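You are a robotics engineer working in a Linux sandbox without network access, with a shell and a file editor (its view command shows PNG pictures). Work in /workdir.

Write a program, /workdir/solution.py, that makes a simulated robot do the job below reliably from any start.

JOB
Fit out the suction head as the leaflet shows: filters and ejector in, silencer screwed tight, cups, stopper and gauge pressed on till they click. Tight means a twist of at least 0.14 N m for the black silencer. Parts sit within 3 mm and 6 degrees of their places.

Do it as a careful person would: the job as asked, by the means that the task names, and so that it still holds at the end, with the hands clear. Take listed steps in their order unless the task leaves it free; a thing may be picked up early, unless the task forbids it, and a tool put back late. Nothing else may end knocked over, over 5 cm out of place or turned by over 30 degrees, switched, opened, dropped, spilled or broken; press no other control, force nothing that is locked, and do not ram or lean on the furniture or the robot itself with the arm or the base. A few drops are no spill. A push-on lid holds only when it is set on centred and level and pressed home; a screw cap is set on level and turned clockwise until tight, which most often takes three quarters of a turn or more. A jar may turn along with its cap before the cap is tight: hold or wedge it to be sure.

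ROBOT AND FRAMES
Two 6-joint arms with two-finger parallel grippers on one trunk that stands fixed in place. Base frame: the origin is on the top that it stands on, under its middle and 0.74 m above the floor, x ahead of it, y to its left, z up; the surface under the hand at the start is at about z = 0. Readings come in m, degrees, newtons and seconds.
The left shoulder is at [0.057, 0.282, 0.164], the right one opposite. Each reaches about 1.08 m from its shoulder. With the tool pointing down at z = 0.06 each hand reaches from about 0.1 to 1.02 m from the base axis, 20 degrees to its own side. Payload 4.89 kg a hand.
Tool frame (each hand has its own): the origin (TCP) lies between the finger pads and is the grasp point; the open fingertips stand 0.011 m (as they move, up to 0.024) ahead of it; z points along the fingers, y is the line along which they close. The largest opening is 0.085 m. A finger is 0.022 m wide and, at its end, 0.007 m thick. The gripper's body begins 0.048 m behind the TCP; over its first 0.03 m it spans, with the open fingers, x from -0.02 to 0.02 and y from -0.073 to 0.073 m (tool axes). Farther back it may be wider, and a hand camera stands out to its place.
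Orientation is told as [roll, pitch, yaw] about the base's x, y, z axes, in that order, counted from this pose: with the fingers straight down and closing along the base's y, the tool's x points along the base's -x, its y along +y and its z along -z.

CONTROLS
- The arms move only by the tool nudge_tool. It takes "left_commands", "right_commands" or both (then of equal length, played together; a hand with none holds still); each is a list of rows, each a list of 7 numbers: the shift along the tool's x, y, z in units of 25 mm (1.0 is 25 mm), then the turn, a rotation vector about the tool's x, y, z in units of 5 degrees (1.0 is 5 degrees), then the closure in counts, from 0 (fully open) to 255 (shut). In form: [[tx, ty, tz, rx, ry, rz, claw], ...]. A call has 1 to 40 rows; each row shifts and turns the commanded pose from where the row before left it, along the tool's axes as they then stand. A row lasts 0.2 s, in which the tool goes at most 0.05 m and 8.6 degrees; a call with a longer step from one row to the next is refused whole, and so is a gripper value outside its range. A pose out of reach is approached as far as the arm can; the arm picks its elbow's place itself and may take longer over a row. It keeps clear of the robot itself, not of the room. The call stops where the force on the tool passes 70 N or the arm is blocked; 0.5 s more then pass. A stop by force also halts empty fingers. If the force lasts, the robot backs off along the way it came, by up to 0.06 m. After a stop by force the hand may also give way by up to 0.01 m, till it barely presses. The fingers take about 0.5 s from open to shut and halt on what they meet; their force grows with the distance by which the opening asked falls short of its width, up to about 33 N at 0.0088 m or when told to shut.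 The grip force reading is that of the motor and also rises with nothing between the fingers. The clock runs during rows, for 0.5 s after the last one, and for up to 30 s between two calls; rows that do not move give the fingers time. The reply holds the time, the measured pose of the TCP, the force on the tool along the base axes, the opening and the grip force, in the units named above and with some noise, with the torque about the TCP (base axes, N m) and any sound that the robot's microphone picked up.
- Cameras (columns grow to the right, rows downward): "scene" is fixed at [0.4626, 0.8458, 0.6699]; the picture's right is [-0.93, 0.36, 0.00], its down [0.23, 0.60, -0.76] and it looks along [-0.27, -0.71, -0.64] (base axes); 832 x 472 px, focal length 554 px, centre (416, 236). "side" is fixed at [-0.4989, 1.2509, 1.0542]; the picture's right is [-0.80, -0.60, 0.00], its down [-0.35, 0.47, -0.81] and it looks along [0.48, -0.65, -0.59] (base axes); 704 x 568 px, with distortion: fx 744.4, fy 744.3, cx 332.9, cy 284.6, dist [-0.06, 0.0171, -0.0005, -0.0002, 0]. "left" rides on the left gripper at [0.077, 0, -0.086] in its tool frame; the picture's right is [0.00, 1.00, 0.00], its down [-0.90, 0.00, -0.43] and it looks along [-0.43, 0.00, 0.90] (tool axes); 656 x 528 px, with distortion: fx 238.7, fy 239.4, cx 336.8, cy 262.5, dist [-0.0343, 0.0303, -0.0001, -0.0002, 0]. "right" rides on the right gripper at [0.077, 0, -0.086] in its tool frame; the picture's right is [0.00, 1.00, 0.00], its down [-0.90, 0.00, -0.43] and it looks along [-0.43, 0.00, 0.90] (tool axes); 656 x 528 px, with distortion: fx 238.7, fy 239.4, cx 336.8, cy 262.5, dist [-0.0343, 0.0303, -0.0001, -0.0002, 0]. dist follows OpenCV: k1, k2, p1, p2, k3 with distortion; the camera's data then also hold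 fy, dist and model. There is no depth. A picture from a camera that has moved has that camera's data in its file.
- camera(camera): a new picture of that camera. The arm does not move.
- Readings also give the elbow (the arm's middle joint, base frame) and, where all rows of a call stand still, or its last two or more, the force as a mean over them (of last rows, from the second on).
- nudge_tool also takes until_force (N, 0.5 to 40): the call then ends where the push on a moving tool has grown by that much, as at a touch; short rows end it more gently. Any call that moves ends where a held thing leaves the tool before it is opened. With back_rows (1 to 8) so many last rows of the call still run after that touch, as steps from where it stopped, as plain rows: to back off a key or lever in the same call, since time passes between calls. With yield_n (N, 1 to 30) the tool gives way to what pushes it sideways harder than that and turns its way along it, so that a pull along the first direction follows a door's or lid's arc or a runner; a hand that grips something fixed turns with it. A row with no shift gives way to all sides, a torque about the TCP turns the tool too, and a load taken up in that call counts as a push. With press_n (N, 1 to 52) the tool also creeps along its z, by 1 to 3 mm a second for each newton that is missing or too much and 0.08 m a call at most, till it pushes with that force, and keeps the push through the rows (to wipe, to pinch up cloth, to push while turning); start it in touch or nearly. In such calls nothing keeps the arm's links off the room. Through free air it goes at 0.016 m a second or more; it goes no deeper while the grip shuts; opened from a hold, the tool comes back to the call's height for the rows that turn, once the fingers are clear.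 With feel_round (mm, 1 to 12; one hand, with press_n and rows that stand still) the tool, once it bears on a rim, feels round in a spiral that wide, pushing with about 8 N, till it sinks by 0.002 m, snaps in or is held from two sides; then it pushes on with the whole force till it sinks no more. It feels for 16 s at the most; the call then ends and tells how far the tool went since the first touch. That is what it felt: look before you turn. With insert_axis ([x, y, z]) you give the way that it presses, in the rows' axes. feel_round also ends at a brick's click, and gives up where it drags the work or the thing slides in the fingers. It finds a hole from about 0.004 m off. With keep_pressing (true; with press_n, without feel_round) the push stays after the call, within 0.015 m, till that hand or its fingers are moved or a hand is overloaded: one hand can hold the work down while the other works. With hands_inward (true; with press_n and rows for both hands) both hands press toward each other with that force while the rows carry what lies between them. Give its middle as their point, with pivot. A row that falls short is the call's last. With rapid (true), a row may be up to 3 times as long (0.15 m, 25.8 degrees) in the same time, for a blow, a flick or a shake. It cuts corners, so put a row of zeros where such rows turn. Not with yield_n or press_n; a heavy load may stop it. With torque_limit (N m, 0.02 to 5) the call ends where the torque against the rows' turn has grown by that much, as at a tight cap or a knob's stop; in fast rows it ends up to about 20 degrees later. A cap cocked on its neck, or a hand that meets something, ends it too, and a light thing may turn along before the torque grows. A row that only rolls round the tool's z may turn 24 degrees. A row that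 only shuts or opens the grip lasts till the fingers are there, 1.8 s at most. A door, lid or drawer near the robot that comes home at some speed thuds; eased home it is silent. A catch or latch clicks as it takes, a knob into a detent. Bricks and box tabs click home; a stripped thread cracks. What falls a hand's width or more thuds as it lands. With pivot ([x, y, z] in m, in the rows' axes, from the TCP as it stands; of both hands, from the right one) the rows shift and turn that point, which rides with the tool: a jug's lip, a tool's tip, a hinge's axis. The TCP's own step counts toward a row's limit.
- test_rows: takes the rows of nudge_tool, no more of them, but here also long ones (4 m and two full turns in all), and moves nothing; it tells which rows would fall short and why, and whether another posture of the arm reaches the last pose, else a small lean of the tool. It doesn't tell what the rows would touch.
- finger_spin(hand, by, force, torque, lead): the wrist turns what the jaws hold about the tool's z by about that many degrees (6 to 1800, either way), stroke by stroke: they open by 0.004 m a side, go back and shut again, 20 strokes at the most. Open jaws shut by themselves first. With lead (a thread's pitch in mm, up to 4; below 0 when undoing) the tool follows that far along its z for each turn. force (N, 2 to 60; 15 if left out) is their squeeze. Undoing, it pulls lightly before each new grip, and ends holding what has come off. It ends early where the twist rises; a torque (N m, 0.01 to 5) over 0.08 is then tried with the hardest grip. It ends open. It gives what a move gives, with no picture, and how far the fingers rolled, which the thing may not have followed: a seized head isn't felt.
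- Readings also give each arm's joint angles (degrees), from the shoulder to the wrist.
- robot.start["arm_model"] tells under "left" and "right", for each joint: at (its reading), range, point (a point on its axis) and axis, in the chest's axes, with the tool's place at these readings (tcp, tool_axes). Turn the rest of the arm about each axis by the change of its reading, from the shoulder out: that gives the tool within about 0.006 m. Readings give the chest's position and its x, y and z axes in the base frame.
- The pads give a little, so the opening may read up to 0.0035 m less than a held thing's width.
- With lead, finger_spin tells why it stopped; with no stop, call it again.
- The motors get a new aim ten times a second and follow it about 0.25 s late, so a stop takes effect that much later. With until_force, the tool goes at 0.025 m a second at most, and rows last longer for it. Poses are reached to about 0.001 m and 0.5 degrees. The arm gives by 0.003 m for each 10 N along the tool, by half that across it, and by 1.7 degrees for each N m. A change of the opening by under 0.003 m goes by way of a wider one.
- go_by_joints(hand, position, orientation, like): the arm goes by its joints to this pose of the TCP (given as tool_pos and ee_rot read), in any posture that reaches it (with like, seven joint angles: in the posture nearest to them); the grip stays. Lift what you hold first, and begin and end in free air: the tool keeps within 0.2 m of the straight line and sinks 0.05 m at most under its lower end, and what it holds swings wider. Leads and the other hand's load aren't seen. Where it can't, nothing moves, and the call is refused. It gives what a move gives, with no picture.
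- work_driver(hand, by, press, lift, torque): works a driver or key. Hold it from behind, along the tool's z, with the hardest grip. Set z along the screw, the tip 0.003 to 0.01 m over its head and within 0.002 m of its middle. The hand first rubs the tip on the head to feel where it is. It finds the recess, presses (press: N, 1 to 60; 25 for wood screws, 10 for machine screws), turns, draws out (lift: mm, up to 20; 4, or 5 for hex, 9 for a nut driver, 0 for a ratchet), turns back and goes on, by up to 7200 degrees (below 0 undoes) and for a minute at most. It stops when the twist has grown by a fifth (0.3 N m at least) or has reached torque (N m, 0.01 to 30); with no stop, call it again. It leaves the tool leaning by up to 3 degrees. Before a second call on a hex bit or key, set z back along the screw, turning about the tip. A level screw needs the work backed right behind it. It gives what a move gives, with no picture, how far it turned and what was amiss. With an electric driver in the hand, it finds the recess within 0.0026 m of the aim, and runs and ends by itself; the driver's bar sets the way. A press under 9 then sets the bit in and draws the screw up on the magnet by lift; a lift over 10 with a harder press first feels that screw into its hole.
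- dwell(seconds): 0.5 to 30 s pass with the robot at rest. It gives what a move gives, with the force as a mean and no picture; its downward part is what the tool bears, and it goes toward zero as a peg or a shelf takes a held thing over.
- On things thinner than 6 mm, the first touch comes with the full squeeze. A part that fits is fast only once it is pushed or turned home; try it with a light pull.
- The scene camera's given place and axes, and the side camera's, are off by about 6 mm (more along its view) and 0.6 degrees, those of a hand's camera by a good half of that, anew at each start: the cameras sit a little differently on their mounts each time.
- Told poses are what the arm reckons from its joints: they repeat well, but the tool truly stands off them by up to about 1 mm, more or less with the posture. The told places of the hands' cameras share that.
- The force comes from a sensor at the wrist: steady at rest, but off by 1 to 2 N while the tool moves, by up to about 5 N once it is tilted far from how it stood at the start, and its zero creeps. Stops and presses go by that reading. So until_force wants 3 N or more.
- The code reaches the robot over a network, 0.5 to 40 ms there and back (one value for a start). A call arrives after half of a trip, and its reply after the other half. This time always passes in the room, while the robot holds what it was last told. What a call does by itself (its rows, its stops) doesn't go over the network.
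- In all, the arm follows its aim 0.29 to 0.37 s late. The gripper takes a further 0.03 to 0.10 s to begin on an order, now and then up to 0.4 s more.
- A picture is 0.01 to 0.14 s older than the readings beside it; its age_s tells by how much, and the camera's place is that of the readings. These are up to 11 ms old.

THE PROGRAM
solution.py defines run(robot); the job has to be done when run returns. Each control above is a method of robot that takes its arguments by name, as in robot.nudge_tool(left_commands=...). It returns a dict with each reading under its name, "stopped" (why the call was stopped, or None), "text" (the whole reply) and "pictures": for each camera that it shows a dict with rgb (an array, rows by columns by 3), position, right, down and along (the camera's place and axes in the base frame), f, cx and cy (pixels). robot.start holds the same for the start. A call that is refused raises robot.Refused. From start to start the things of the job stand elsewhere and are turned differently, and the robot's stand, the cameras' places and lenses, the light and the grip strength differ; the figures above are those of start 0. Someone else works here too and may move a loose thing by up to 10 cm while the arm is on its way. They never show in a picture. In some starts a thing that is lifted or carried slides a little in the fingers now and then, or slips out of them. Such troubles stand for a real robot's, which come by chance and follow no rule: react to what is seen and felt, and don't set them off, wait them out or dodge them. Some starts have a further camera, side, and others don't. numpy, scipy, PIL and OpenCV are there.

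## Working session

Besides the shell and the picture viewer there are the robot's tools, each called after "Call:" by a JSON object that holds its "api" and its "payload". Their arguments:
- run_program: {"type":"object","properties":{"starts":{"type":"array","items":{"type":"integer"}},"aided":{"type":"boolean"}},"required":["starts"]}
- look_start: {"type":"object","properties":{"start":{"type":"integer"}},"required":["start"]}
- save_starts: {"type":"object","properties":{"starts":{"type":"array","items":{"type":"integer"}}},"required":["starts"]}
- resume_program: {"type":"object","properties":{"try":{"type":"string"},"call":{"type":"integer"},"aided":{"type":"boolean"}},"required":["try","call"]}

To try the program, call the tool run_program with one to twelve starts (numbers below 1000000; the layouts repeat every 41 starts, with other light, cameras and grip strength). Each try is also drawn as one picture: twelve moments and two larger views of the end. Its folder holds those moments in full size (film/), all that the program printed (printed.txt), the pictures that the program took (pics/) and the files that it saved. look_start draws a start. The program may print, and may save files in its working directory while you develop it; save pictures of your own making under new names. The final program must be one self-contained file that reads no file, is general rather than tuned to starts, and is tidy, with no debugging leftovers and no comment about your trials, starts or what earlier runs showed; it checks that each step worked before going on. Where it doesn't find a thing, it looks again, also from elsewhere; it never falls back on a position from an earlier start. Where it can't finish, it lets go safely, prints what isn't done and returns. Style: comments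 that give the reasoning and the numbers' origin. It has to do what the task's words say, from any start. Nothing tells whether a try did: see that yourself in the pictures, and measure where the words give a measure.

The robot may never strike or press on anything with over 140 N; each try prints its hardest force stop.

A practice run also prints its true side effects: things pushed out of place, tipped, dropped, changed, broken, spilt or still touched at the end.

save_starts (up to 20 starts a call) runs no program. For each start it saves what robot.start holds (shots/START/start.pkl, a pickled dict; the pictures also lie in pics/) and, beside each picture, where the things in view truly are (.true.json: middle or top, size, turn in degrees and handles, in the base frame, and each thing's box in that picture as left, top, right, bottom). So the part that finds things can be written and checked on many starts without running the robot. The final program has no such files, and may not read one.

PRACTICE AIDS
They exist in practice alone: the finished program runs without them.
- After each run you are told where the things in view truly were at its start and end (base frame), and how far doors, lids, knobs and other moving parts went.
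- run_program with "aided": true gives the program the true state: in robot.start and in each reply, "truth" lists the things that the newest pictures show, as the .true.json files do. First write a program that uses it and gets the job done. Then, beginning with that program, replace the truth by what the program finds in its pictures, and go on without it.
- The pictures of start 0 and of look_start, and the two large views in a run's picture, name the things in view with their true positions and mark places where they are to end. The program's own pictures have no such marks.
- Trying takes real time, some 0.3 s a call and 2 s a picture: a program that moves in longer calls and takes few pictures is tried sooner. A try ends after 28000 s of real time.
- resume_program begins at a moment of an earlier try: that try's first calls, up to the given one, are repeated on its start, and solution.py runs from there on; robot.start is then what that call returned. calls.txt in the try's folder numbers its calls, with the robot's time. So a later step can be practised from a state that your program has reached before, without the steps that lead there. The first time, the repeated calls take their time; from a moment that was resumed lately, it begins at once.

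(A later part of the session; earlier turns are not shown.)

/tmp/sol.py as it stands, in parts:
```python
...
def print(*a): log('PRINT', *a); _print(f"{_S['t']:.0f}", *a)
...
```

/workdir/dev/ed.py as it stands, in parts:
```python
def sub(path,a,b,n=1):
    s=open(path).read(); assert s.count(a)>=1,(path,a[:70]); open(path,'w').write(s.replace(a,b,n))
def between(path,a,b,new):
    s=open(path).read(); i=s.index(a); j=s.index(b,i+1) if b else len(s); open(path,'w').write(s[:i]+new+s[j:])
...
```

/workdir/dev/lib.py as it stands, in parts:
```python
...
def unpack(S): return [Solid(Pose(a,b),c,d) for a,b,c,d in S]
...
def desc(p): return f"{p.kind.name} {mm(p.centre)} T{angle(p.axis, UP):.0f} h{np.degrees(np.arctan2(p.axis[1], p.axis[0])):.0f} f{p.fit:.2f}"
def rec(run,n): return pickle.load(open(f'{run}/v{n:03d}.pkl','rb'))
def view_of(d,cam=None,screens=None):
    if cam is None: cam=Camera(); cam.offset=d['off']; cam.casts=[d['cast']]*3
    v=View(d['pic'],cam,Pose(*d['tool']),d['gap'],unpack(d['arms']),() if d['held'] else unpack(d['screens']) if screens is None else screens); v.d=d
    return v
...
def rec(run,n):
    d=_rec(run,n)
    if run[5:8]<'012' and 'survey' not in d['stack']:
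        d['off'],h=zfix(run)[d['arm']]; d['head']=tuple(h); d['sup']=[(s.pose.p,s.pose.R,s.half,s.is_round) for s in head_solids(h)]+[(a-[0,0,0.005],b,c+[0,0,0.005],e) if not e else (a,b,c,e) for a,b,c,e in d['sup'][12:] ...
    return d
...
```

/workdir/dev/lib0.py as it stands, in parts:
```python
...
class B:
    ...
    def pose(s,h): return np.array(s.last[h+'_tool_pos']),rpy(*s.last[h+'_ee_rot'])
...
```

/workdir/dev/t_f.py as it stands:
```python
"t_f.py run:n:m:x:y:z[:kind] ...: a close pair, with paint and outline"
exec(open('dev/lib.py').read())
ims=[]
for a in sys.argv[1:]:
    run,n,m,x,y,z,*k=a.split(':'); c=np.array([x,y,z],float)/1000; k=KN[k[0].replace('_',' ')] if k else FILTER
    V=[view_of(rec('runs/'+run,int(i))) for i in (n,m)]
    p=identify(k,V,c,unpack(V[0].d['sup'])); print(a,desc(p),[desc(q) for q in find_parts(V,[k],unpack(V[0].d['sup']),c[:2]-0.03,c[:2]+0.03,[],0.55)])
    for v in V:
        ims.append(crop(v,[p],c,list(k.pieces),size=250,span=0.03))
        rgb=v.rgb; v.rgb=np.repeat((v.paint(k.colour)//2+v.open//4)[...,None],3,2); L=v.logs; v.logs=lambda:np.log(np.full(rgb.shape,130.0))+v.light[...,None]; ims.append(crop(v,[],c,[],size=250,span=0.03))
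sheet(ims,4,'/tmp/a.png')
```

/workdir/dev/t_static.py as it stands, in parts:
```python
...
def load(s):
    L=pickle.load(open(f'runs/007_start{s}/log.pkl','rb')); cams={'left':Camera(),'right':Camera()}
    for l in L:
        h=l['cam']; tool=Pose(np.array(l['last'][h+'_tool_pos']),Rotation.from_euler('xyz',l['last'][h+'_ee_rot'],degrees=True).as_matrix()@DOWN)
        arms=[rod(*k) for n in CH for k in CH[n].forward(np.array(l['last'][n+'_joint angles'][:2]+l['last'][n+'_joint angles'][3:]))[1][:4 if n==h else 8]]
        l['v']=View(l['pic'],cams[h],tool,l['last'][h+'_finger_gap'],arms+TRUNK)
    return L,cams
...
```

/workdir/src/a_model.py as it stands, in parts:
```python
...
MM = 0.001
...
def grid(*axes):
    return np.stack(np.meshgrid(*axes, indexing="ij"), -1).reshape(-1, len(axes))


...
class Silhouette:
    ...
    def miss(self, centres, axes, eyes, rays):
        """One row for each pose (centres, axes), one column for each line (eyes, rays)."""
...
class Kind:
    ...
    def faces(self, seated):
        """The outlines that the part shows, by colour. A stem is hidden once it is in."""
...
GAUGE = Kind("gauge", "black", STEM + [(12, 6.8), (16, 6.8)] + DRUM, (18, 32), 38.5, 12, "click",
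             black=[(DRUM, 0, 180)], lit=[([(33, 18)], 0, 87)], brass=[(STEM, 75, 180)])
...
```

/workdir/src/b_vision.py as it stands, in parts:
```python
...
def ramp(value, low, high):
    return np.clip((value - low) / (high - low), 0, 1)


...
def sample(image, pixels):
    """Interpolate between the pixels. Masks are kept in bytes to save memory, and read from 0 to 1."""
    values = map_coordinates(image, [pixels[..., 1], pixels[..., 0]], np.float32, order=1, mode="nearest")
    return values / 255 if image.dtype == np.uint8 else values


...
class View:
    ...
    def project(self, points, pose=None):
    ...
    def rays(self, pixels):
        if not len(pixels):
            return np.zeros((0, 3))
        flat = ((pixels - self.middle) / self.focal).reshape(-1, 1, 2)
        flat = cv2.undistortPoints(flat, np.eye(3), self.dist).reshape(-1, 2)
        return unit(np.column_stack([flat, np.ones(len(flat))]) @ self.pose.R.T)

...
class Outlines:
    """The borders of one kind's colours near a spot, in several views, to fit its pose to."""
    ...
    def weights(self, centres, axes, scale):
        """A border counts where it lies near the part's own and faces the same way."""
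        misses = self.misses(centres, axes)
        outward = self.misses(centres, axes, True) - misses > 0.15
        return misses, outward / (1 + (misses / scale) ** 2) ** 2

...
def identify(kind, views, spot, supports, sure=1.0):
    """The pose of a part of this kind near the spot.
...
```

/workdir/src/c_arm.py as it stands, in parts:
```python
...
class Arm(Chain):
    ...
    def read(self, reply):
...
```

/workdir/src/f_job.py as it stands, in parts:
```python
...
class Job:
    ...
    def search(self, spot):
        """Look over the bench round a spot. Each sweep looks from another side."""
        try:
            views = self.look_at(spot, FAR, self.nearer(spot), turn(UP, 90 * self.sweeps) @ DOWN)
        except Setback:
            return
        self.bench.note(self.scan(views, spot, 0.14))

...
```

View /tmp/a.png

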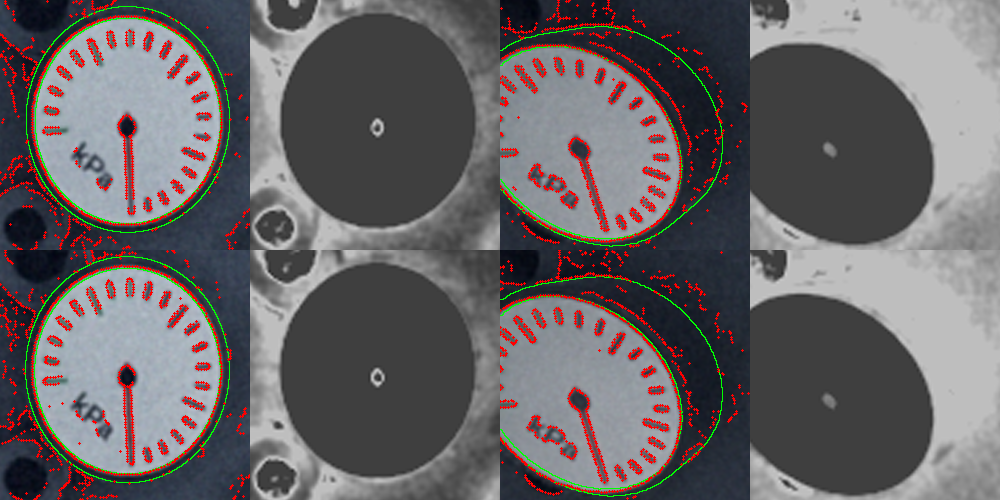

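```bash
cd /workdir; export OMP_NUM_THREADS=1; cat dev/tk.sh; cat dev/mkpairs.py; ls dev; cat > /tmp/g1.py <<'E'
exec(open('dev/lib.py').read())
for pair in ((107,108),(193,194)):
    V=[view_of(rec('runs/019_start28',i)) for i in pair]
    c=np.array([216,-305,22.5])/1000
    p=identify(GAUGE,V,c,unpack(V[0].d['sup'])); print(desc(p))
    o=Outlines(GAUGE,V,c,10*MM)
    centre,axis=p.centre[None],p.axis[None]
    w=o.weights(centre,axis,1.5)[1][0]
    i=0
    for (colour,face),(_,lines) in zip(o.faces.items(),o.lines):
        print(colour,np.round(w[i:i+len(lines)]@o.source[i:i+len(lines)])); i+=len(lines)
    for view in V:
        grain=view.grain(p.centre); span=np.arange(-1.5*GAUGE.radius//grain,1.5*GAUGE.radius/grain+1)
        pixels=view.project(p.centre)+grid(span,span); pixels=pixels[sample(view.open,pixels)>0.5]; rays=view.rays(pixels)
        inner=np.zeros(len(rays),bool)
        for colour,face in reversed(o.faces.items()):
            m=face.miss(centre,axis,view.pose.p[None],rays)[0]/grain; mine=(m<-0.7)&~inner
            paint=sample(view.paint(colour),pixels[mine]); print('  ',colour,'len',(np.abs(m)<0.5).sum(),'area',mine.sum(),'paint',paint.mean() if len(paint) else 0); inner|=m<1
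E
python /tmp/g1.py
```

```text
export OMP_NUM_THREADS=1; (python3 dev/t_kind.py "$1" 0 & python3 dev/t_kind.py "$1" 1; wait); python3 - <<'E'
import pickle,numpy as np,os
a,b=[pickle.load(open(f'/tmp/k{i}.pkl','rb')) for i in (0,1)]; T,F=a[0]+b[0],a[1]+b[1]; N=int(os.environ.get('N',9))
print(len(T),np.round(np.percentile([t[0] for t in T],[10,25,50,75]),2)); [print(' T',*t) for t in sorted(T)[:N]]
print(len(F),'over .25:',sum(f[0]>.25 for f in F)); [print(' F',*t) for t in sorted(F)[::-1][:N]]
E
"index of all close pairs with their aim"
exec(open('dev/t_close.py').read().split("if __name__")[0])
L=[]
for run in sorted(glob.glob('runs/01[3-9]_*')+glob.glob('runs/02*_*')):
    if not os.path.exists(run+'/v030.pkl'): continue
    for n,d,e in pairs(run):
        if 'search' in d['stack']: continue
        best=None; R=d['tool'][1]; p,q=[Pose(*x['tool']).to_world(LENS) for x in (d,e)]
        for a,b in itertools.permutations(SIGHTS,2):
            A=np.column_stack([R@a,-R@b]); s=np.linalg.lstsq(A,q-p,rcond=None)[0]
            er=np.linalg.norm(A@s-(q-p))+abs(s[0]-s[1])+abs((p+s[0]*R@a)[2]-0.02)*0.1
            if s[0]>0.1 and (best is None or er<best[0]): best=(er,p+s[0]*R@a)
        if best and best[0]<0.02: L.append(dict(run=run,n=n,aim=best[1],truth=list({(t['name'],tuple(t['centre'])):t for t in (d['truth'] or [])+(e['truth'] or []) if t['name'] in NAME}.values()),fitted=d['fitted'],inspect='inspect' in d['stack']))
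pickle.dump(L,open('/tmp/pairs.pkl','wb')); print(len(L))
at.py
build.sh
closeups.py
crops.py
e1.py
e2.py
e3.py
e4.py
e5.py
e6.py
e7.py
ed.py
idx.py
kin0.py
layer.py
lg.sh
lib.py
lib0.py
lib1.py
list.py
mkpairs.py
mont.py
ov.py
ovh.py
pv.py
raw.py
sheet.py
show.py
slips.py
t1.py
t2.py
t3.py
t4.py
t_all.py
t_bias.py
t_blank.py
t_clamp.py
t_close.py
t_f.py
t_foot.py
t_groove.py
t_head.py
t_hold.py
t_hold2.py
t_hold3.py
t_hold4.py
t_kind.py
t_lie.py
t_mem.py
t_moved.py
t_moves.py
t_parts.py
t_plan.py
t_poses.py
t_prof.py
t_profile.py
t_rand.py
t_sil.py
t_static.py
t_survey.py
t_tray.py
t_white.py
tk.sh
ts.sh
tw.sh
verify.py
vis0.py
gauge (216.6,-304.8,22.5) T0 h0 f0.24
black [13. 27.]
lit [233. 211.]
brass [0. 0.]
   brass len 0 area 0 paint 0
   lit len 315 area 4160 paint 0.49575335
   black len 339 area 354 paint 0.46438435
   brass len 0 area 0 paint 0
   lit len 356 area 3974 paint 0.6891165
   black len 410 area 1217 paint 0.969861
gauge (216.1,-304.7,22.5) T0 h0 f0.35
black [ 9. 69.]
lit [215. 205.]
brass [0. 0.]
   brass len 0 area 0 paint 0
   lit len 316 area 4006 paint 0.933393
   black len 350 area 319 paint 0.3241803
   brass len 0 area 0 paint 0
   lit len 379 area 3988 paint 0.9144738
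   black len 434 area 1281 paint 0.90201116
```

```bash
cd /workdir; grep -h "INSP gauge" runs/01[3-9]_*/log.txt | cut -c1-120; echo; grep -h "INSP silencer" runs/01[6-9]_*/log.txt | cut -c1-120; cat dev/t_kind.py
```

```text
744.1 INSP gauge (277.2,-112.3,13.9) T46 h170 f0.39 err(0.2,1.7,0.9) trueT47
767.0 INSP gauge (277.3,-112.3,14.3) T46 h170 f0.39 err(0.3,1.7,1.3) trueT47
1195.3 INSP gauge (277.3,-112.4,13.6) T46 h169 f0.39 err(0.3,1.6,0.6) trueT47
1323.3 INSP gauge (277.3,-112.0,14.7) T46 h171 f0.38 err(0.3,2.0,1.7) trueT47
1349.5 INSP gauge (277.4,-112.2,13.9) T46 h170 f0.39 err(0.4,1.8,0.9) trueT47
1635.3 INSP gauge (277.2,-112.2,13.7) T46 h170 f0.32 err(0.2,1.8,0.7) trueT47
1822.9 INSP gauge (277.3,-112.1,13.4) T46 h169 f0.48 err(0.3,1.9,0.4) trueT47
1964.1 INSP gauge (277.4,-112.1,14.4) T46 h171 f0.38 err(0.4,1.9,1.4) trueT47
1996.2 INSP gauge (277.4,-112.1,14.0) T46 h170 f0.39 err(0.4,1.9,1.0) trueT47
2210.1 INSP gauge (277.5,-112.5,13.6) T46 h170 f0.42 err(0.5,1.5,0.6) trueT47
2500.8 INSP gauge (277.2,-112.2,14.3) T46 h171 f0.36 err(0.2,1.8,1.3) trueT47
2523.7 INSP gauge (277.4,-112.1,14.3) T46 h170 f0.36 err(0.4,1.9,1.3) trueT47
1326.2 INSP gauge (222.9,-358.7,16.5) T0 h0 f0.34 err(0.9,0.3,-0.5) trueT0
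793.5 INSP gauge (465.7,-119.3,13.5) T46 h-179 f0.44 err(0.7,1.7,0.5) trueT47
1229.6 INSP gauge (346.7,-434.5,16.5) T0 h0 f0.35 err(0.7,-0.5,-0.5) trueT0
802.2 INSP gauge (365.5,-125.1,16.5) T0 h0 f0.54 err(0.5,0.9,-0.5) trueT0
762.2 INSP gauge (276.4,-112.2,13.7) T46 h168 f0.40 err(-0.6,1.8,0.7) trueT47
810.1 INSP gauge (206.9,-112.0,13.5) T46 h160 f0.58 err(-0.1,2.0,0.5) trueT47
838.5 INSP gauge (180.8,-28.2,16.5) T0 h0 f0.52 err(-1.2,-0.2,-0.5) trueT0
1580.8 INSP gauge (378.9,-208.3,19.9) T90 h76 f0.40 err(-0.1,1.7,-0.1) trueT92
988.8 INSP gauge (403.6,-190.7,16.5) T0 h0 f0.47 err(-0.4,-0.7,-0.5) trueT0
722.1 INSP gauge (415.4,-25.1,16.5) T0 h0 f0.61 err(1.4,-0.1,-0.5) trueT0
1140.9 INSP gauge (390.6,-114.5,16.5) T0 h0 f0.58 err(-0.4,-0.5,-0.5) trueT0
750.1 INSP gauge (157.7,-175.2,16.5) T0 h0 f0.54 err(-1.3,-0.2,-0.5) trueT0
713.4 INSP gauge (374.4,-393.0,23.2) T0 h0 f0.36 err(-0.6,-1.0,0.2) trueT0
824.9 INSP gauge (374.8,-155.6,16.5) T0 h0 f0.42 err(0.8,1.4,-0.5) trueT0
1184.8 INSP gauge (568.1,-253.8,16.5) T0 h0 f0.44 err(1.1,0.2,-0.5) trueT0
1083.2 INSP gauge (516.0,-350.2,16.5) T0 h0 f0.59 err(-0.0,-0.2,-0.5) trueT0
934.2 INSP gauge (233.0,-402.4,16.5) T0 h0 f0.45 err(1.0,-0.4,-0.5) trueT0
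858.0 INSP gauge (419.0,-118.3,16.5) T0 h0 f0.53 err(0.0,0.7,-0.5) trueT0
973.3 INSP gauge (357.3,163.9,16.5) T0 h0 f0.33 err(0.3,-0.1,-0.5) trueT0
748.1 INSP gauge (220.4,-160.4,16.5) T0 h0 f0.43 err(-0.6,-0.4,-0.5) trueT0
792.6 INSP gauge (549.8,-401.2,16.5) T0 h0 f0.38 err(0.8,-0.2,-0.5) trueT0
688.5 INSP gauge (445.6,75.3,16.5) T0 h0 f0.53 err(1.6,0.3,-0.5) trueT0
758.1 INSP gauge (213.4,-315.3,16.5) T0 h0 f0.41 err(0.4,-1.3,-0.5) trueT0
753.7 INSP gauge (372.2,-216.8,23.2) T0 h0 f0.43 err(-1.8,0.2,0.2) trueT0
722.2 INSP gauge (100.5,-223.9,16.5) T0 h0 f0.42 err(0.5,-0.9,-0.5) trueT0
814.8 INSP gauge (164.2,-141.2,17.5) T0 h0 f0.50 err(-0.8,-0.2,0.5) trueT0
746.7 INSP gauge (552.2,-172.9,16.5) T0 h0 f0.35 err(1.2,0.1,-0.5) trueT0
700.7 INSP gauge (131.9,-191.8,16.5) T0 h0 f0.52 err(0.9,-0.8,-0.5) trueT0
1543.3 INSP gauge (216.1,-304.7,22.5) T0 h0 f0.35 err(-0.9,0.3,-0.5) trueT0
736.8 INSP gauge (423.0,-77.8,16.5) T0 h0 f0.58 err(1.0,-0.8,-0.5) trueT0

617.8 INSP silencer (297.5,-478.4,19.0) T0 h0 f0.77 err(0.5,1.6,0.0) trueT0
643.8 INSP silencer (360.1,-500.7,19.0) T0 h0 f0.64 err(0.1,1.3,0.0) trueT0
614.2 INSP silencer (489.2,-219.9,19.0) T0 h0 f0.84 err(0.2,1.1,0.0) trueT0
695.3 INSP silencer (420.2,-17.7,20.7) T14 h88 f0.56 err(-0.8,0.3,-1.3) trueT14
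1029.5 INSP silencer (214.1,-406.6,19.0) T0 h0 f0.87 err(0.1,1.4,0.0) trueT0
1057.0 INSP silencer (360.0,-499.7,19.0) T0 h0 f0.47 err(-1.0,1.3,0.0) trueT0
844.8 INSP silencer (479.5,-358.9,19.0) T0 h0 f0.81 err(-0.5,-0.9,0.0) trueT0
544.2 INSP silencer (172.2,-360.8,19.0) T0 h0 f0.84 err(1.2,0.2,0.0) trueT0
578.1 INSP silencer (440.9,-220.1,19.0) T0 h0 f0.74 err(0.9,-0.1,0.0) trueT0
999.7 INSP silencer (426.8,36.9,19.0) T0 h0 f0.80 err(-0.2,-0.1,0.0) trueT0
604.2 INSP silencer (477.9,-82.4,19.0) T0 h0 f0.77 err(-0.1,0.6,0.0) trueT0
570.1 INSP silencer (343.5,-489.6,19.0) T0 h0 f0.59 err(-0.5,-0.6,0.0) trueT0
683.1 INSP silencer (450.7,-265.2,21.7) T14 h-3 f0.73 err(0.7,1.8,-0.3) trueT14
1036.4 INSP silencer (262.0,-137.9,22.9) T14 h173 f0.38 err(-0.0,1.1,0.9) trueT15
829.4 INSP silencer (266.2,-208.4,31.8) T58 h-1 f0.33 err(49.2,124.6,6.8) trueT0
904.7 INSP silencer (217.1,-334.3,24.9) T11 h-59 f0.31 err(0.1,-1.3,-0.1) trueT0
933.2 INSP silencer (418.7,-341.4,19.0) T0 h0 f0.74 err(0.7,-0.4,0.0) trueT0
789.0 INSP silencer (404.4,-81.5,19.0) T0 h0 f0.98 err(0.4,-0.5,0.0) trueT0
710.6 INSP silencer (568.8,-239.9,19.0) T0 h0 f0.99 err(-0.2,1.1,0.0) trueT0
822.5 INSP silencer (408.7,41.4,19.0) T0 h0 f0.99 err(-0.3,0.4,0.0) trueT0
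566.2 INSP silencer (324.8,-258.8,20.5) T80 h-2 f0.33 err(-3.2,58.2,-4.5) trueT0
610.5 INSP silencer (327.7,-317.3,25.0) T0 h0 f0.99 err(-0.3,-0.3,0.0) trueT0
606.3 INSP silencer (209.2,-340.1,19.0) T0 h0 f0.90 err(1.2,0.9,0.0) trueT0
638.2 INSP silencer (361.1,-501.4,19.0) T0 h0 f0.79 err(2.1,-0.4,0.0) trueT0
516.5 INSP silencer (211.4,-269.9,19.0) T0 h0 f1.00 err(1.4,0.1,0.0) trueT0
544.0 INSP silencer (201.5,-139.6,19.0) T0 h0 f1.00 err(1.5,0.4,0.0) trueT0
597.7 INSP silencer (489.3,-255.7,19.0) T0 h0 f0.92 err(-0.7,-1.7,0.0) trueT0
604.0 INSP silencer (388.4,-469.7,19.0) T0 h0 f0.97 err(-1.6,0.3,0.0) trueT0
545.7 INSP silencer (507.6,-249.5,19.0) T0 h0 f0.95 err(-0.4,-0.5,0.0) trueT0
575.7 INSP silencer (420.3,-300.1,19.0) T0 h0 f0.99 err(0.3,-0.1,0.0) trueT0
675.1 INSP silencer (338.5,-446.9,19.0) T0 h0 f0.96 err(-0.5,0.1,0.0) trueT0
568.7 INSP silencer (138.8,-259.0,19.0) T0 h0 f1.00 err(1.8,0.0,0.0) trueT0
599.1 INSP silencer (201.7,-160.0,19.0) T0 h0 f1.00 err(1.7,1.0,0.0) trueT0
555.8 INSP silencer (517.0,-351.8,19.0) T0 h0 f1.00 err(1.0,-0.8,0.0) trueT0
697.2 INSP silencer (364.5,48.2,19.0) T0 h0 f0.98 err(-1.5,0.2,0.0) trueT0
590.8 INSP silencer (474.4,-254.5,19.0) T0 h0 f0.97 err(0.4,-0.5,0.0) trueT0
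"t_kind.py kind half: true and false fits of one kind over the close pairs"
exec(open('dev/lib.py').read())
k=KN[sys.argv[1]]; TRUE,FALSE=[],[]
steps=[s[0].name for s in STEPS]
for i,L in enumerate(pickle.load(open('/tmp/pairs.pkl','rb'))):
    if i%2!=int(sys.argv[2]) or any(f[0]==k.name for f in L['fitted']): continue
    c=L['aim']; T=[t for t in L['truth'] if NAME[t['name']] is k]; near=[t for t in T if np.abs(np.array(t['centre'])-c).max()<0.05]
    now=L['inspect'] and all(sum(f[0]==s for f in L['fitted'])==COUNTS[KN[s]] for s in steps[:steps.index(k.name)])
    if not (near or now): continue
    d=rec(L['run'],L['n']); V=[view_of(d),view_of(rec(L['run'],L['n']+1))]; sup=unpack(d['sup']); head=Pose(*d['head'])
    known=[resting(KN[f],head.to_world([*PORTS[p,:2],KN[f].seat])) for f,p in d['fitted']]
    P=[p for p in find_parts(V,[SILENCER,GAUGE] if k in (SILENCER,GAUGE) else [k],sup,c[:2]-0.06,c[:2]+0.06,known,0.55) if p.kind is k]
    def hit(p,t): return np.linalg.norm(p.centre-t['centre'])<0.004 and abs(angle(p.axis,UP)-t['tilt'])<8
    for t in near:
        if min(v.sees(t['centre']+ring(0.012,4)).min() for v in V)==1 and not 0.045<t['centre'][2]:
            m=[p for p in P if hit(p,t)]; TRUE.append((round(m[0].fit,2) if m else 0,L['run'][5:],L['n'],mm(t['centre']),t['tilt'],'aimed' if np.abs(np.array(t['centre'])-c).max()<0.015 else ''))
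    FALSE+=[(round(p.fit,2),L['run'][5:],L['n'],desc(p),'near' if any(np.linalg.norm(p.centre-t['centre'])<0.025 for t in T) else '') for p in P if p.fit>0.1 and not any(hit(p,t) for t in T)]
pickle.dump((TRUE,FALSE),open(f'/tmp/k{sys.argv[2]}.pkl','wb'))
```

```bash
cd /workdir; for r in runs/01[89]_*; do echo "$r $(tail -1 $r/log.txt) cands $(grep -c CAND $r/log.txt) insp $(grep -c INSP $r/log.txt)"; done; grep -h "SITS" runs/01[6-9]_*/log.txt | grep -E "gauge|silencer" | awk '{print $3,$5,$6,$10}' | sort | uniq -c | sort -k4,4 -k5,5 | head -70
```

```text
runs/018_start1 988.4 END cpu 137 cands 24 insp 23
runs/018_start11 901.8 END cpu 186 cands 20 insp 20
runs/018_start14 1023.1 END cpu 277 cands 24 insp 20
runs/018_start19 788.3 END cpu 162 cands 17 insp 17
runs/018_start2 831.6 END cpu 116 cands 18 insp 18
runs/018_start21 723.6 END cpu 125 cands 17 insp 17
runs/018_start5 803.7 END cpu 164 cands 16 insp 16
runs/019_start22 815.3 END cpu 180 cands 16 insp 16
runs/019_start23 766.3 END cpu 118 cands 17 insp 17
runs/019_start24 866.2 END cpu 171 cands 19 insp 19
runs/019_start25 782.8 END cpu 125 cands 18 insp 18
runs/019_start27 739.7 END cpu 119 cands 16 insp 16
runs/019_start28 1611.3 END cpu 725 cands 46 insp 17
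runs/019_start30 773.6 END cpu 131 cands 16 insp 16
      1 True 2 gauge f0.36
      1 True 2 gauge f0.38
      1 True 2 gauge f0.39
      1 True 2 gauge f0.42
      1 True 2 gauge f0.44
      1 True 1 gauge f0.45
      1 True 2 gauge f0.45
      2 True 2 gauge f0.46
      1 True 2 gauge f0.47
      1 True 1 gauge f0.48
      3 True 2 gauge f0.48
      3 True 2 gauge f0.49
      1 True 2 gauge f0.50
      2 True 2 gauge f0.51
      1 True 2 gauge f0.52
      2 True 1 gauge f0.53
      2 True 2 gauge f0.53
      1 True 1 gauge f0.54
      1 True 2 gauge f0.54
      2 True 2 gauge f0.56
      1 True 1 gauge f0.57
      2 True 2 gauge f0.57
      1 True 1 gauge f0.58
      3 True 1 gauge f0.59
      2 True 1 gauge f0.60
      5 True 1 gauge f0.61
      3 True 1 gauge f0.62
      1 True 1 gauge f0.63
      4 True 1 gauge f0.65
      1 True 1 gauge f0.67
      1 True 2 silencer f0.80
      1 True 2 silencer f0.82
      2 True 2 silencer f0.83
      1 True 2 silencer f0.85
      1 True 2 silencer f0.86
      3 True 2 silencer f0.87
      1 True 2 silencer f0.88
      3 True 1 silencer f0.90
      2 True 1 silencer f0.91
      1 True 2 silencer f0.92
      3 True 1 silencer f0.92
      1 True 1 silencer f0.93
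      3 True 1 silencer f0.95
      2 True 2 silencer f0.96
      1 True 1 silencer f0.97
      7 True 2 silencer f0.97
      4 True 2 silencer f0.98
      6 True 1 silencer f0.98
      2 True 2 silencer f0.99
      6 True 1 silencer f0.99
      1 True 1 silencer f1.00
```

```bash
cd /workdir; export OMP_NUM_THREADS=1; time python dev/mkpairs.py; time N=14 dev/tk.sh gauge; cp /tmp/k0.pkl /tmp/k0_base.pkl; cp /tmp/k1.pkl /tmp/k1_base.pkl
```

```text
1741
real	0m8.390s
user	0m3.055s
sys	0m2.411s
bash: dev/tk.sh: Permission denied

real	0m0.001s
user	0m0.000s
sys	0m0.000s
```

```bash
cd /workdir; export OMP_NUM_THREADS=1; time N=16 bash dev/tk.sh gauge; cp /tmp/k0.pkl /tmp/k0_base.pkl; cp /tmp/k1.pkl /tmp/k1_base.pkl
```

```text
Still running in the background as job /tmp/bash_jobs.1000/7feead6d58aa (pid 14612).
```

```bash
cd /tmp/bash_jobs.1000/7feead6d58aa; cat rc 2>/dev/null; cat stdout stderr; ps aux | grep t_kind | head
```

```text
0
150 [0.33 0.38 0.44 0.51]
 T 0 013_start17 111 (369.0,-284.0,24.0) 12 aimed
 T 0 013_start17 123 (369.0,-284.0,24.0) 12 aimed
 T 0 013_start17 218 (369.0,-284.0,24.0) 13 
 T 0 013_start17 220 (369.0,-284.0,24.0) 13 
 T 0 016_start17 211 (385.0,-211.0,20.0) 92 
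 T 0.24 019_start28 107 (217.0,-305.0,23.0) 0 aimed
 T 0.24 019_start28 111 (217.0,-305.0,23.0) 0 aimed
 T 0.25 019_start28 115 (217.0,-305.0,23.0) 0 
 T 0.25 019_start28 125 (217.0,-305.0,23.0) 0 
 T 0.27 013_start17 298 (368.0,-283.0,23.0) 0 
 T 0.28 019_start28 95 (217.0,-305.0,23.0) 0 
 T 0.31 013_start17 326 (368.0,-283.0,23.0) 0 
 T 0.32 013_start4 119 (222.0,-359.0,17.0) 0 aimed
 T 0.32 019_start28 121 (217.0,-305.0,23.0) 0 
 T 0.33 013_start4 113 (222.0,-359.0,17.0) 0 aimed
 T 0.33 018_start14 128 (357.0,164.0,17.0) 0 aimed
47 over .25: 4
 F 0.37 016_start20 75 gauge (342.5,-239.3,51.5) T180 h0 f0.37 
 F 0.29 013_start12 321 gauge (276.5,-110.7,15.4) T46 h-179 f0.29 near
 F 0.28 016_start17 214 gauge (368.0,-154.8,22.4) T46 h-179 f0.28 
 F 0.26 016_start17 211 gauge (348.3,-155.8,51.5) T180 h0 f0.26 
 F 0.22 013_start12 409 gauge (290.5,-109.9,18.8) T90 h-178 f0.22 near
 F 0.2 019_start28 169 gauge (212.7,-327.4,30.5) T27 h79 f0.20 near
 F 0.2 013_start12 377 gauge (286.9,-114.9,17.9) T79 h166 f0.20 near
 F 0.19 013_start12 339 gauge (295.4,-124.9,25.9) T90 h147 f0.19 near
 F 0.18 013_start12 387 gauge (292.5,-131.6,25.9) T90 h90 f0.18 
 F 0.17 017_start11 121 gauge (404.5,-170.1,11.5) T42 h28 f0.17 near
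 F 0.17 013_start12 191 gauge (276.9,-107.4,13.0) T46 h-161 f0.17 near
 F 0.16 019_start28 177 gauge (202.7,-316.3,16.1) T46 h43 f0.16 near
 F 0.16 017_start11 28 gauge (317.9,-195.0,40.7) T95 h90 f0.16 
 F 0.16 016_start17 214 gauge (384.3,-211.2,19.9) T90 h89 f0.16 near
 F 0.16 013_start17 121 gauge (322.0,-339.9,25.9) T90 h-80 f0.16 
 F 0.16 013_start15 200 gauge (219.6,45.0,52.2) T90 h-40 f0.16 

real	18m42.273s
user	36m27.732s
sys	0m4.444s
agent    14773  0.0  0.0   4320  2700 ?        S    00:00   0:00 grep t_kind
```

```bash
cd /workdir; export OMP_NUM_THREADS=1; python dev/t_f.py 013_start17:111:112:369:-284:24:gauge 013_start17:123:124:369:-284:24:gauge 016_start17:211:212:385:-211:20:gauge 016_start20:75:76:342:-239:50:gauge
```

```text
013_start17:111:112:369:-284:24:gauge gauge (368.9,-282.9,24.9) T11 h104 f0.39 ['gauge (368.4,-280.1,24.8) T0 h0 f0.15', 'gauge (401.3,-284.6,25.1) T90 h176 f0.12', 'gauge (340.4,-316.3,25.9) T90 h170 f0.08', 'gauge (393.0,-311.6,25.9) T90 h105 f0.07', 'gauge (344.1,-255.0,25.9) T90 h-56 f0.06']
013_start17:123:124:369:-284:24:gauge gauge (368.8,-283.2,25.1) T12 h92 f0.32 ['gauge (346.4,-313.5,25.9) T90 h-169 f0.14', 'gauge (368.4,-280.0,21.6) T0 h0 f0.11', 'gauge (400.0,-281.4,25.7) T81 h-179 f0.11', 'gauge (339.3,-281.9,26.3) T90 h-8 f0.08', 'gauge (346.5,-255.4,26.4) T90 h-42 f0.06']
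016_start17:211:212:385:-211:20:gauge gauge (384.9,-209.7,19.9) T90 h78 f0.39 ['gauge (384.9,-209.7,19.9) T90 h78 f0.39']
016_start20:75:76:342:-239:50:gauge gauge (342.6,-238.6,51.5) T180 h-79 f0.37 ['gauge (340.6,-240.0,42.0) T80 h-28 f0.30', 'gauge (318.9,-203.8,55.1) T90 h-1 f0.01']
```

View /tmp/a.png

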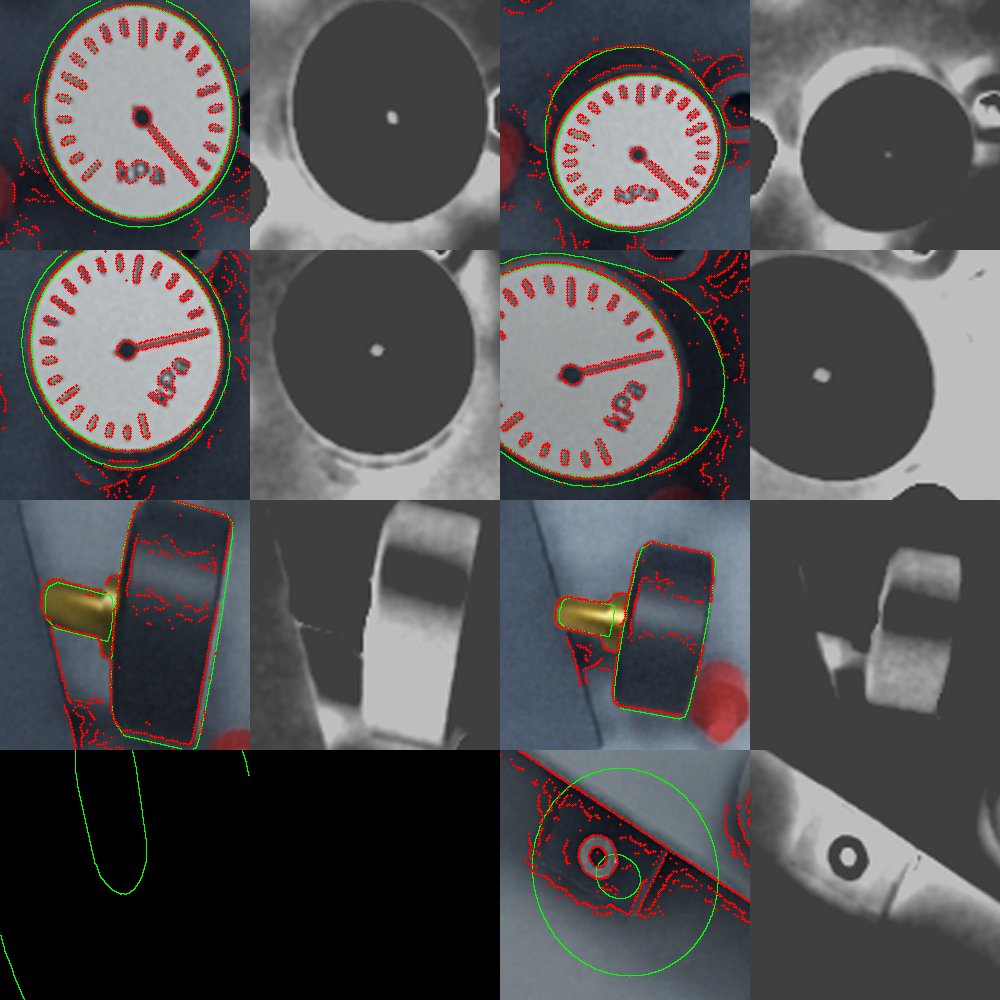

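```bash
cd /workdir; export OMP_NUM_THREADS=1; python - <<'E'
exec(open('dev/ed.py').read())
between(B,'''            for colour, face in reversed(self.faces.items()):
                if colour == "black" and self.kind is GAUGE and not inner.any():''','''                area += mine.sum()
''','''            for colour, face in reversed(self.faces.items()):
                misses = face.miss(centre, axis, view.pose.p[None], rays)[0] / grain
                mine, rim = (misses < -0.7) & ~inner, (np.abs(misses) < 0.5).sum()
                paint, beside = (sample(view.paint(colour), pixels[at]) for at in (mine, np.abs(misses - 3) < 1))
                beside = beside.sum() / max(len(beside), 1)
                if colour == "smooth":      # its rim may not show, but nothing may show inside it
                    border_found *= np.mean(np.r_[1, sample(view.paint(colour), pixels[misses < -3])]) ** 3
                    paint, rim = np.ones(len(paint)), 0
                elif colour == "black" and self.kind is GAUGE:
                    if not inner.any():     # with dial and stem hidden, it could be any black thing
                        border_found *= 0.5
                    elif area > mine.sum():     # the dial in full view is proof enough where shade hides the drum
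                        rim *= 1 - beside
                # In full light black plastic is only 0.75 darker than the bench.
                filled += np.minimum(paint * (2 if colour == "black" else 1), 1).sum()
                if colour == "white":       # a piece of the dial has white all round it, a filter has not
                    filled *= 1 - 0.8 * ramp(beside, 0.12, 0.4)
                length += rim
''')
E
cat dev/ed.py; sed -n '/def rated/,/return part._replace/p' src/b_vision.py
```

```text
def sub(path,a,b,n=1):
    s=open(path).read(); assert s.count(a)>=1,(path,a[:70]); open(path,'w').write(s.replace(a,b,n))
def between(path,a,b,new):
    s=open(path).read(); i=s.index(a); j=s.index(b,i+1) if b else len(s); open(path,'w').write(s[:i]+new+s[j:])
A,B,C,D,E,F=['/workdir/src/'+x+'.py' for x in 'a_model b_vision c_arm d_plan e_bench f_job'.split()]
    def rated(self, part):
        """The part with its fit: the share of its border found, times that of its colour.

        That is taken over the two best views, as it may be hidden in others.
        """
        centre, axis = part.centre[None], part.axis[None]
        found = self.weights(centre, axis, 1.5)[1] @ self.source
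        fits = []
        for view, border_found in zip(self.views, found[0]):
            grain = view.grain(part.centre)
            span = np.arange(-1.5 * self.kind.radius // grain, 1.5 * self.kind.radius / grain + 1)
            pixels = view.project(part.centre) + grid(span, span)
            pixels = pixels[sample(view.open, pixels) > 0.5]
            rays, length, filled, area = view.rays(pixels), 0, 0, 0
            inner = np.zeros(len(rays), bool)
            for colour, face in reversed(self.faces.items()):
                misses = face.miss(centre, axis, view.pose.p[None], rays)[0] / grain
                mine, rim = (misses < -0.7) & ~inner, (np.abs(misses) < 0.5).sum()
                paint, beside = (sample(view.paint(colour), pixels[at]) for at in (mine, np.abs(misses - 3) < 1))
                beside = beside.sum() / max(len(beside), 1)
                if colour == "smooth":      # its rim may not show, but nothing may show inside it
                    border_found *= np.mean(np.r_[1, sample(view.paint(colour), pixels[misses < -3])]) ** 3
                    paint, rim = np.ones(len(paint)), 0
                elif colour == "black" and self.kind is GAUGE:
                    if not inner.any():     # with dial and stem hidden, it could be any black thing
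                        border_found *= 0.5
                    elif area > mine.sum():     # the dial in full view is proof enough where shade hides the drum
                        rim *= 1 - beside
                # In full light black plastic is only 0.75 darker than the bench.
                filled += np.minimum(paint * (2 if colour == "black" else 1), 1).sum()
                if colour == "white":       # a piece of the dial has white all round it, a filter has not
                    filled *= 1 - 0.8 * ramp(beside, 0.12, 0.4)
                length += rim
                area += mine.sum()
                inner |= misses < 1
            fits.append(min(border_found / max(length, 12), 1) * filled / max(area, 1))
        return part._replace(fit=np.mean(np.sqrt(sorted(fits)[-2:])) ** 2)
```

```bash
cd /workdir; export OMP_NUM_THREADS=1; python - <<'E'
exec(open('dev/ed.py').read())
sub(B,'''                # In full light black plastic is only 0.75 darker than the bench.
                filled += np.minimum(paint * (2 if colour == "black" else 1), 1).sum()''','''                # Black plastic in full light shows only half its colour, and so does a dial in shade.
                filled += np.minimum(paint * (2 if self.kind.colour == "black" else 1), 1).sum()''')
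E
cat > /tmp/g2.py <<'E'
exec(open('dev/lib.py').read())
h=int(sys.argv[1]); T,F=pickle.load(open(f'/tmp/k{h}_base.pkl','rb'))
def go(run,n,c):
    V=[view_of(rec('runs/'+run,i)) for i in (n,n+1)]
    return identify(GAUGE,V,c,unpack(V[0].d['sup']))
def vec(s): return np.array(re.search(r'\(([^)]*)\)',s).group(1).split(','),float)/1000
for t in sorted(T)[:14]+sorted(T)[14::8]: print('T',t[0],t[1],t[2],t[3],t[4],'->',desc(go(t[1],t[2],vec(t[3]))),flush=True)
for f in sorted(F)[::-1][:18]: print('F',f[1],f[2],f[3],f[4],'->',desc(go(f[1],f[2],vec(f[3]))),flush=True)
E
(python /tmp/g2.py 0 > /tmp/g0.txt & python /tmp/g2.py 1 > /tmp/g1.txt; wait); grep -h ^T /tmp/g0.txt /tmp/g1.txt | sort -k2,2n;  grep -h ^F /tmp/g0.txt /tmp/g1.txt | sed 's/gauge //g'
```

```text
T 0 013_start17 111 (369.0,-284.0,24.0) 12 -> gauge (368.9,-282.9,24.9) T11 h104 f0.59
T 0 013_start17 123 (369.0,-284.0,24.0) 12 -> gauge (368.8,-283.2,25.1) T12 h92 f0.53
T 0 013_start17 218 (369.0,-284.0,24.0) 13 -> gauge (368.8,-283.4,25.0) T12 h99 f0.55
T 0 013_start17 220 (369.0,-284.0,24.0) 13 -> gauge (369.4,-283.4,24.8) T13 h108 f0.56
T 0 016_start17 211 (385.0,-211.0,20.0) 92 -> gauge (384.9,-209.7,19.9) T90 h78 f0.39
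T 0.24 019_start28 107 (217.0,-305.0,23.0) 0 -> gauge (216.6,-304.9,22.5) T0 h0 f0.55
T 0.24 019_start28 111 (217.0,-305.0,23.0) 0 -> gauge (216.7,-304.9,22.5) T0 h0 f0.55
T 0.25 019_start28 115 (217.0,-305.0,23.0) 0 -> gauge (216.5,-304.8,22.5) T0 h0 f0.58
T 0.25 019_start28 125 (217.0,-305.0,23.0) 0 -> gauge (216.7,-304.9,22.5) T0 h0 f0.54
T 0.27 013_start17 298 (368.0,-283.0,23.0) 0 -> gauge (368.3,-282.1,23.7) T0 h0 f0.47
T 0.28 019_start28 95 (217.0,-305.0,23.0) 0 -> gauge (216.5,-304.8,22.5) T0 h0 f0.65
T 0.31 013_start17 326 (368.0,-283.0,23.0) 0 -> gauge (368.2,-282.1,23.8) T0 h0 f0.40
T 0.32 013_start4 119 (222.0,-359.0,17.0) 0 -> gauge (223.3,-358.6,16.5) T0 h0 f0.52
T 0.32 019_start28 121 (217.0,-305.0,23.0) 0 -> gauge (216.1,-305.1,22.5) T0 h0 f0.50
T 0.33 013_start4 113 (222.0,-359.0,17.0) 0 -> gauge (223.3,-358.6,16.5) T0 h0 f0.53
T 0.33 018_start14 128 (357.0,164.0,17.0) 0 -> gauge (357.3,163.9,16.5) T0 h0 f0.45
T 0.33 019_start28 117 (217.0,-305.0,23.0) 0 -> gauge (216.2,-305.0,22.5) T0 h0 f0.57
T 0.34 013_start17 143 (369.0,-284.0,24.0) 12 -> gauge (369.0,-283.0,24.5) T11 h98 f0.48
T 0.34 013_start17 256 (368.0,-283.0,23.0) 0 -> gauge (368.2,-282.0,23.1) T0 h0 f0.41
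T 0.34 019_start25 102 (551.0,-173.0,17.0) 0 -> gauge (552.2,-172.9,16.5) T0 h0 f0.47
T 0.35 013_start17 121 (369.0,-284.0,24.0) 12 -> gauge (369.5,-283.1,24.8) T11 h115 f0.55
T 0.35 013_start17 222 (368.0,-283.0,23.0) 0 -> gauge (367.8,-282.3,23.6) T0 h0 f0.49
T 0.35 013_start17 290 (368.0,-283.0,23.0) 0 -> gauge (368.2,-282.4,23.8) T0 h0 f0.42
T 0.35 017_start11 95 (410.0,-163.0,17.0) 0 -> gauge (410.0,-162.6,16.5) T0 h0 f0.41
T 0.35 019_start28 173 (217.0,-305.0,23.0) 0 -> gauge (216.4,-304.9,22.5) T0 h0 f0.64
T 0.35 019_start28 193 (217.0,-305.0,23.0) 0 -> gauge (216.1,-304.7,22.5) T0 h0 f0.53
T 0.36 013_start12 107 (277.0,-114.0,13.0) 47 -> gauge (277.3,-112.3,14.1) T46 h170 f0.47
T 0.36 013_start12 305 (277.0,-114.0,13.0) 47 -> gauge (277.2,-112.3,13.6) T46 h170 f0.52
T 0.36 013_start17 258 (368.0,-283.0,23.0) 0 -> gauge (368.0,-282.2,23.6) T0 h0 f0.42
T 0.36 013_start17 292 (368.0,-283.0,23.0) 0 -> gauge (368.0,-282.3,23.6) T0 h0 f0.43
T 0.39 013_start12 185 (277.0,-114.0,13.0) 47 -> gauge (277.2,-112.3,13.9) T46 h169 f0.54
T 0.4 018_start5 95 (213.0,-314.0,17.0) 0 -> gauge (213.4,-315.3,16.5) T0 h0 f0.61
T 0.41 018_start14 46 (357.0,164.0,17.0) 0 -> gauge (356.6,163.8,16.5) T0 h0 f0.50
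T 0.42 013_start12 365 (277.0,-114.0,13.0) 47 -> gauge (277.4,-112.4,13.9) T46 h169 f0.62
T 0.44 013_start15 208 (182.0,-28.0,17.0) 0 -> gauge (180.8,-28.4,16.5) T0 h0 f0.45
T 0.44 017_start29 150 (567.0,-254.0,17.0) 0 -> gauge (568.1,-253.8,16.5) T0 h0 f0.53
T 0.45 018_start1 121 (232.0,-402.0,17.0) 0 -> gauge (233.0,-402.4,16.5) T0 h0 f0.59
T 0.47 018_start11 28 (410.0,-163.0,17.0) 0 -> gauge (409.8,-162.3,16.5) T0 h0 f0.55
T 0.49 013_start15 346 (182.0,-28.0,17.0) 0 -> gauge (181.5,-28.6,16.5) T0 h0 f0.50
T 0.51 013_start15 166 (182.0,-28.0,17.0) 0 -> gauge (181.3,-28.6,16.5) T0 h0 f0.52
T 0.51 018_start11 31 (419.0,-119.0,17.0) 0 -> gauge (419.0,-118.6,16.5) T0 h0 f0.56
T 0.53 018_start11 107 (419.0,-119.0,17.0) 0 -> gauge (419.0,-118.3,16.5) T0 h0 f0.57
T 0.55 013_start3 97 (391.0,-114.0,17.0) 0 -> gauge (390.5,-114.6,16.5) T0 h0 f0.57
T 0.59 017_start7 138 (516.0,-350.0,17.0) 0 -> gauge (516.0,-350.2,16.5) T0 h0 f0.68
F 013_start12 321 (276.5,-110.7,15.4) T46 h-179 f0.29 near -> (277.3,-113.0,13.4) T46 h168 f0.50
F 016_start17 211 (348.3,-155.8,51.5) T180 h0 f0.26  -> (349.8,-150.2,29.1) T91 h180 f0.09
F 013_start12 409 (290.5,-109.9,18.8) T90 h-178 f0.22 near -> (286.9,-110.8,14.7) T67 h-179 f0.31
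F 013_start12 377 (286.9,-114.9,17.9) T79 h166 f0.20 near -> (280.2,-113.5,21.8) T46 h167 f0.25
F 013_start12 387 (292.5,-131.6,25.9) T90 h90 f0.18  -> (292.1,-131.6,25.9) T90 h90 f0.21
F 013_start12 401 (276.7,-105.9,13.2) T46 h-157 f0.15 near -> (277.0,-112.7,13.7) T46 h169 f0.42
F 018_start14 116 (336.5,70.5,36.0) T93 h1 f0.14  -> (336.4,64.4,44.2) T96 h1 f0.09
F 019_start28 137 (215.3,-308.8,20.9) T0 h0 f0.13 near -> (216.0,-305.1,22.5) T0 h0 f0.52
F 019_start28 111 (189.7,-292.4,34.8) T117 h173 f0.13  -> (191.3,-280.5,30.6) T173 h133 f0.05
F 013_start17 50 (340.2,-265.6,25.9) T90 h-141 f0.13  -> (335.8,-260.9,26.2) T90 h-55 f0.15
F 013_start12 217 (285.0,-132.2,21.2) T84 h87 f0.13 near -> (286.0,-132.3,18.6) T83 h88 f0.14
F 013_start12 189 (295.4,-107.8,25.2) T90 h-164 f0.13 near -> (294.5,-114.4,19.9) T90 h179 f0.25
F 019_start28 125 (219.1,-333.7,41.0) T101 h-129 f0.12  -> (215.4,-331.6,21.5) T180 h0 f0.10
F 017_start16 99 (401.6,-394.7,24.1) T80 h177 f0.12  -> (392.4,-395.0,14.8) T46 h176 f0.14
F 013_start3 107 (330.2,-179.5,21.6) T80 h-91 f0.12  -> (329.8,-179.9,20.9) T80 h-91 f0.12
F 013_start17 218 (368.3,-280.0,22.6) T0 h0 f0.12 near -> (368.8,-283.4,25.0) T12 h99 f0.54
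F 013_start12 381 (255.2,-103.7,27.1) T79 h-34 f0.12  -> (254.2,-103.9,13.8) T59 h-27 f0.21
F 013_start3 103 (341.2,-107.4,39.4) T108 h-0 f0.11  -> (342.6,-107.6,48.5) T46 h164 f0.03
F 016_start20 75 (342.5,-239.3,51.5) T180 h0 f0.37  -> (342.6,-238.6,51.5) T180 h-70 f0.36
F 016_start17 214 (368.0,-154.8,22.4) T46 h-179 f0.28  -> (368.1,-155.2,22.4) T46 h179 f0.27
F 019_start28 169 (212.7,-327.4,30.5) T27 h79 f0.20 near -> (218.1,-332.6,29.7) T172 h164 f0.19
F 013_start12 339 (295.4,-124.9,25.9) T90 h147 f0.19 near -> (295.7,-123.6,25.8) T115 h135 f0.26
F 017_start11 121 (404.5,-170.1,11.5) T42 h28 f0.17 near -> (409.8,-162.8,16.5) T0 h0 f0.55
F 013_start12 191 (276.9,-107.4,13.0) T46 h-161 f0.17 near -> (277.2,-112.8,13.4) T46 h168 f0.49
F 019_start28 177 (202.7,-316.3,16.1) T46 h43 f0.16 near -> (211.8,-312.0,19.7) T24 h61 f0.39
F 017_start11 28 (317.9,-195.0,40.7) T95 h90 f0.16  -> (317.6,-193.7,59.8) T96 h89 f0.01
F 016_start17 214 (384.3,-211.2,19.9) T90 h89 f0.16 near -> (378.2,-208.2,19.9) T90 h77 f0.36
F 013_start17 121 (322.0,-339.9,25.9) T90 h-80 f0.16  -> (321.1,-337.1,25.9) T90 h-88 f0.15
F 013_start15 200 (219.6,45.0,52.2) T90 h-40 f0.16  -> (219.6,45.0,52.2) T90 h-39 f0.29
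F 019_start28 109 (230.9,-313.9,17.2) T46 h150 f0.15 near -> (227.9,-316.9,21.0) T46 h131 f0.24
F 017_start11 125 (422.5,-144.5,17.2) T63 h-126 f0.15 near -> (419.2,-156.7,13.5) T46 h-160 f0.24
F 016_start17 214 (357.9,-99.3,14.1) T43 h179 f0.15  -> (342.9,-96.5,21.8) T137 h-0 f0.17
F 013_start17 111 (368.4,-280.1,24.8) T0 h0 f0.15 near -> (368.9,-282.9,24.9) T11 h104 f0.59
F 013_start12 315 (277.1,-107.3,12.8) T46 h-160 f0.15 near -> (277.1,-112.9,13.5) T46 h169 f0.44
F 019_start28 193 (196.0,-322.5,26.1) T90 h-103 f0.13  -> (198.9,-322.1,34.2) T99 h-129 f0.15
F 013_start17 111 (393.0,-305.1,25.9) T90 h121 f0.13  -> (396.6,-297.9,25.9) T90 h149 f0.13
```

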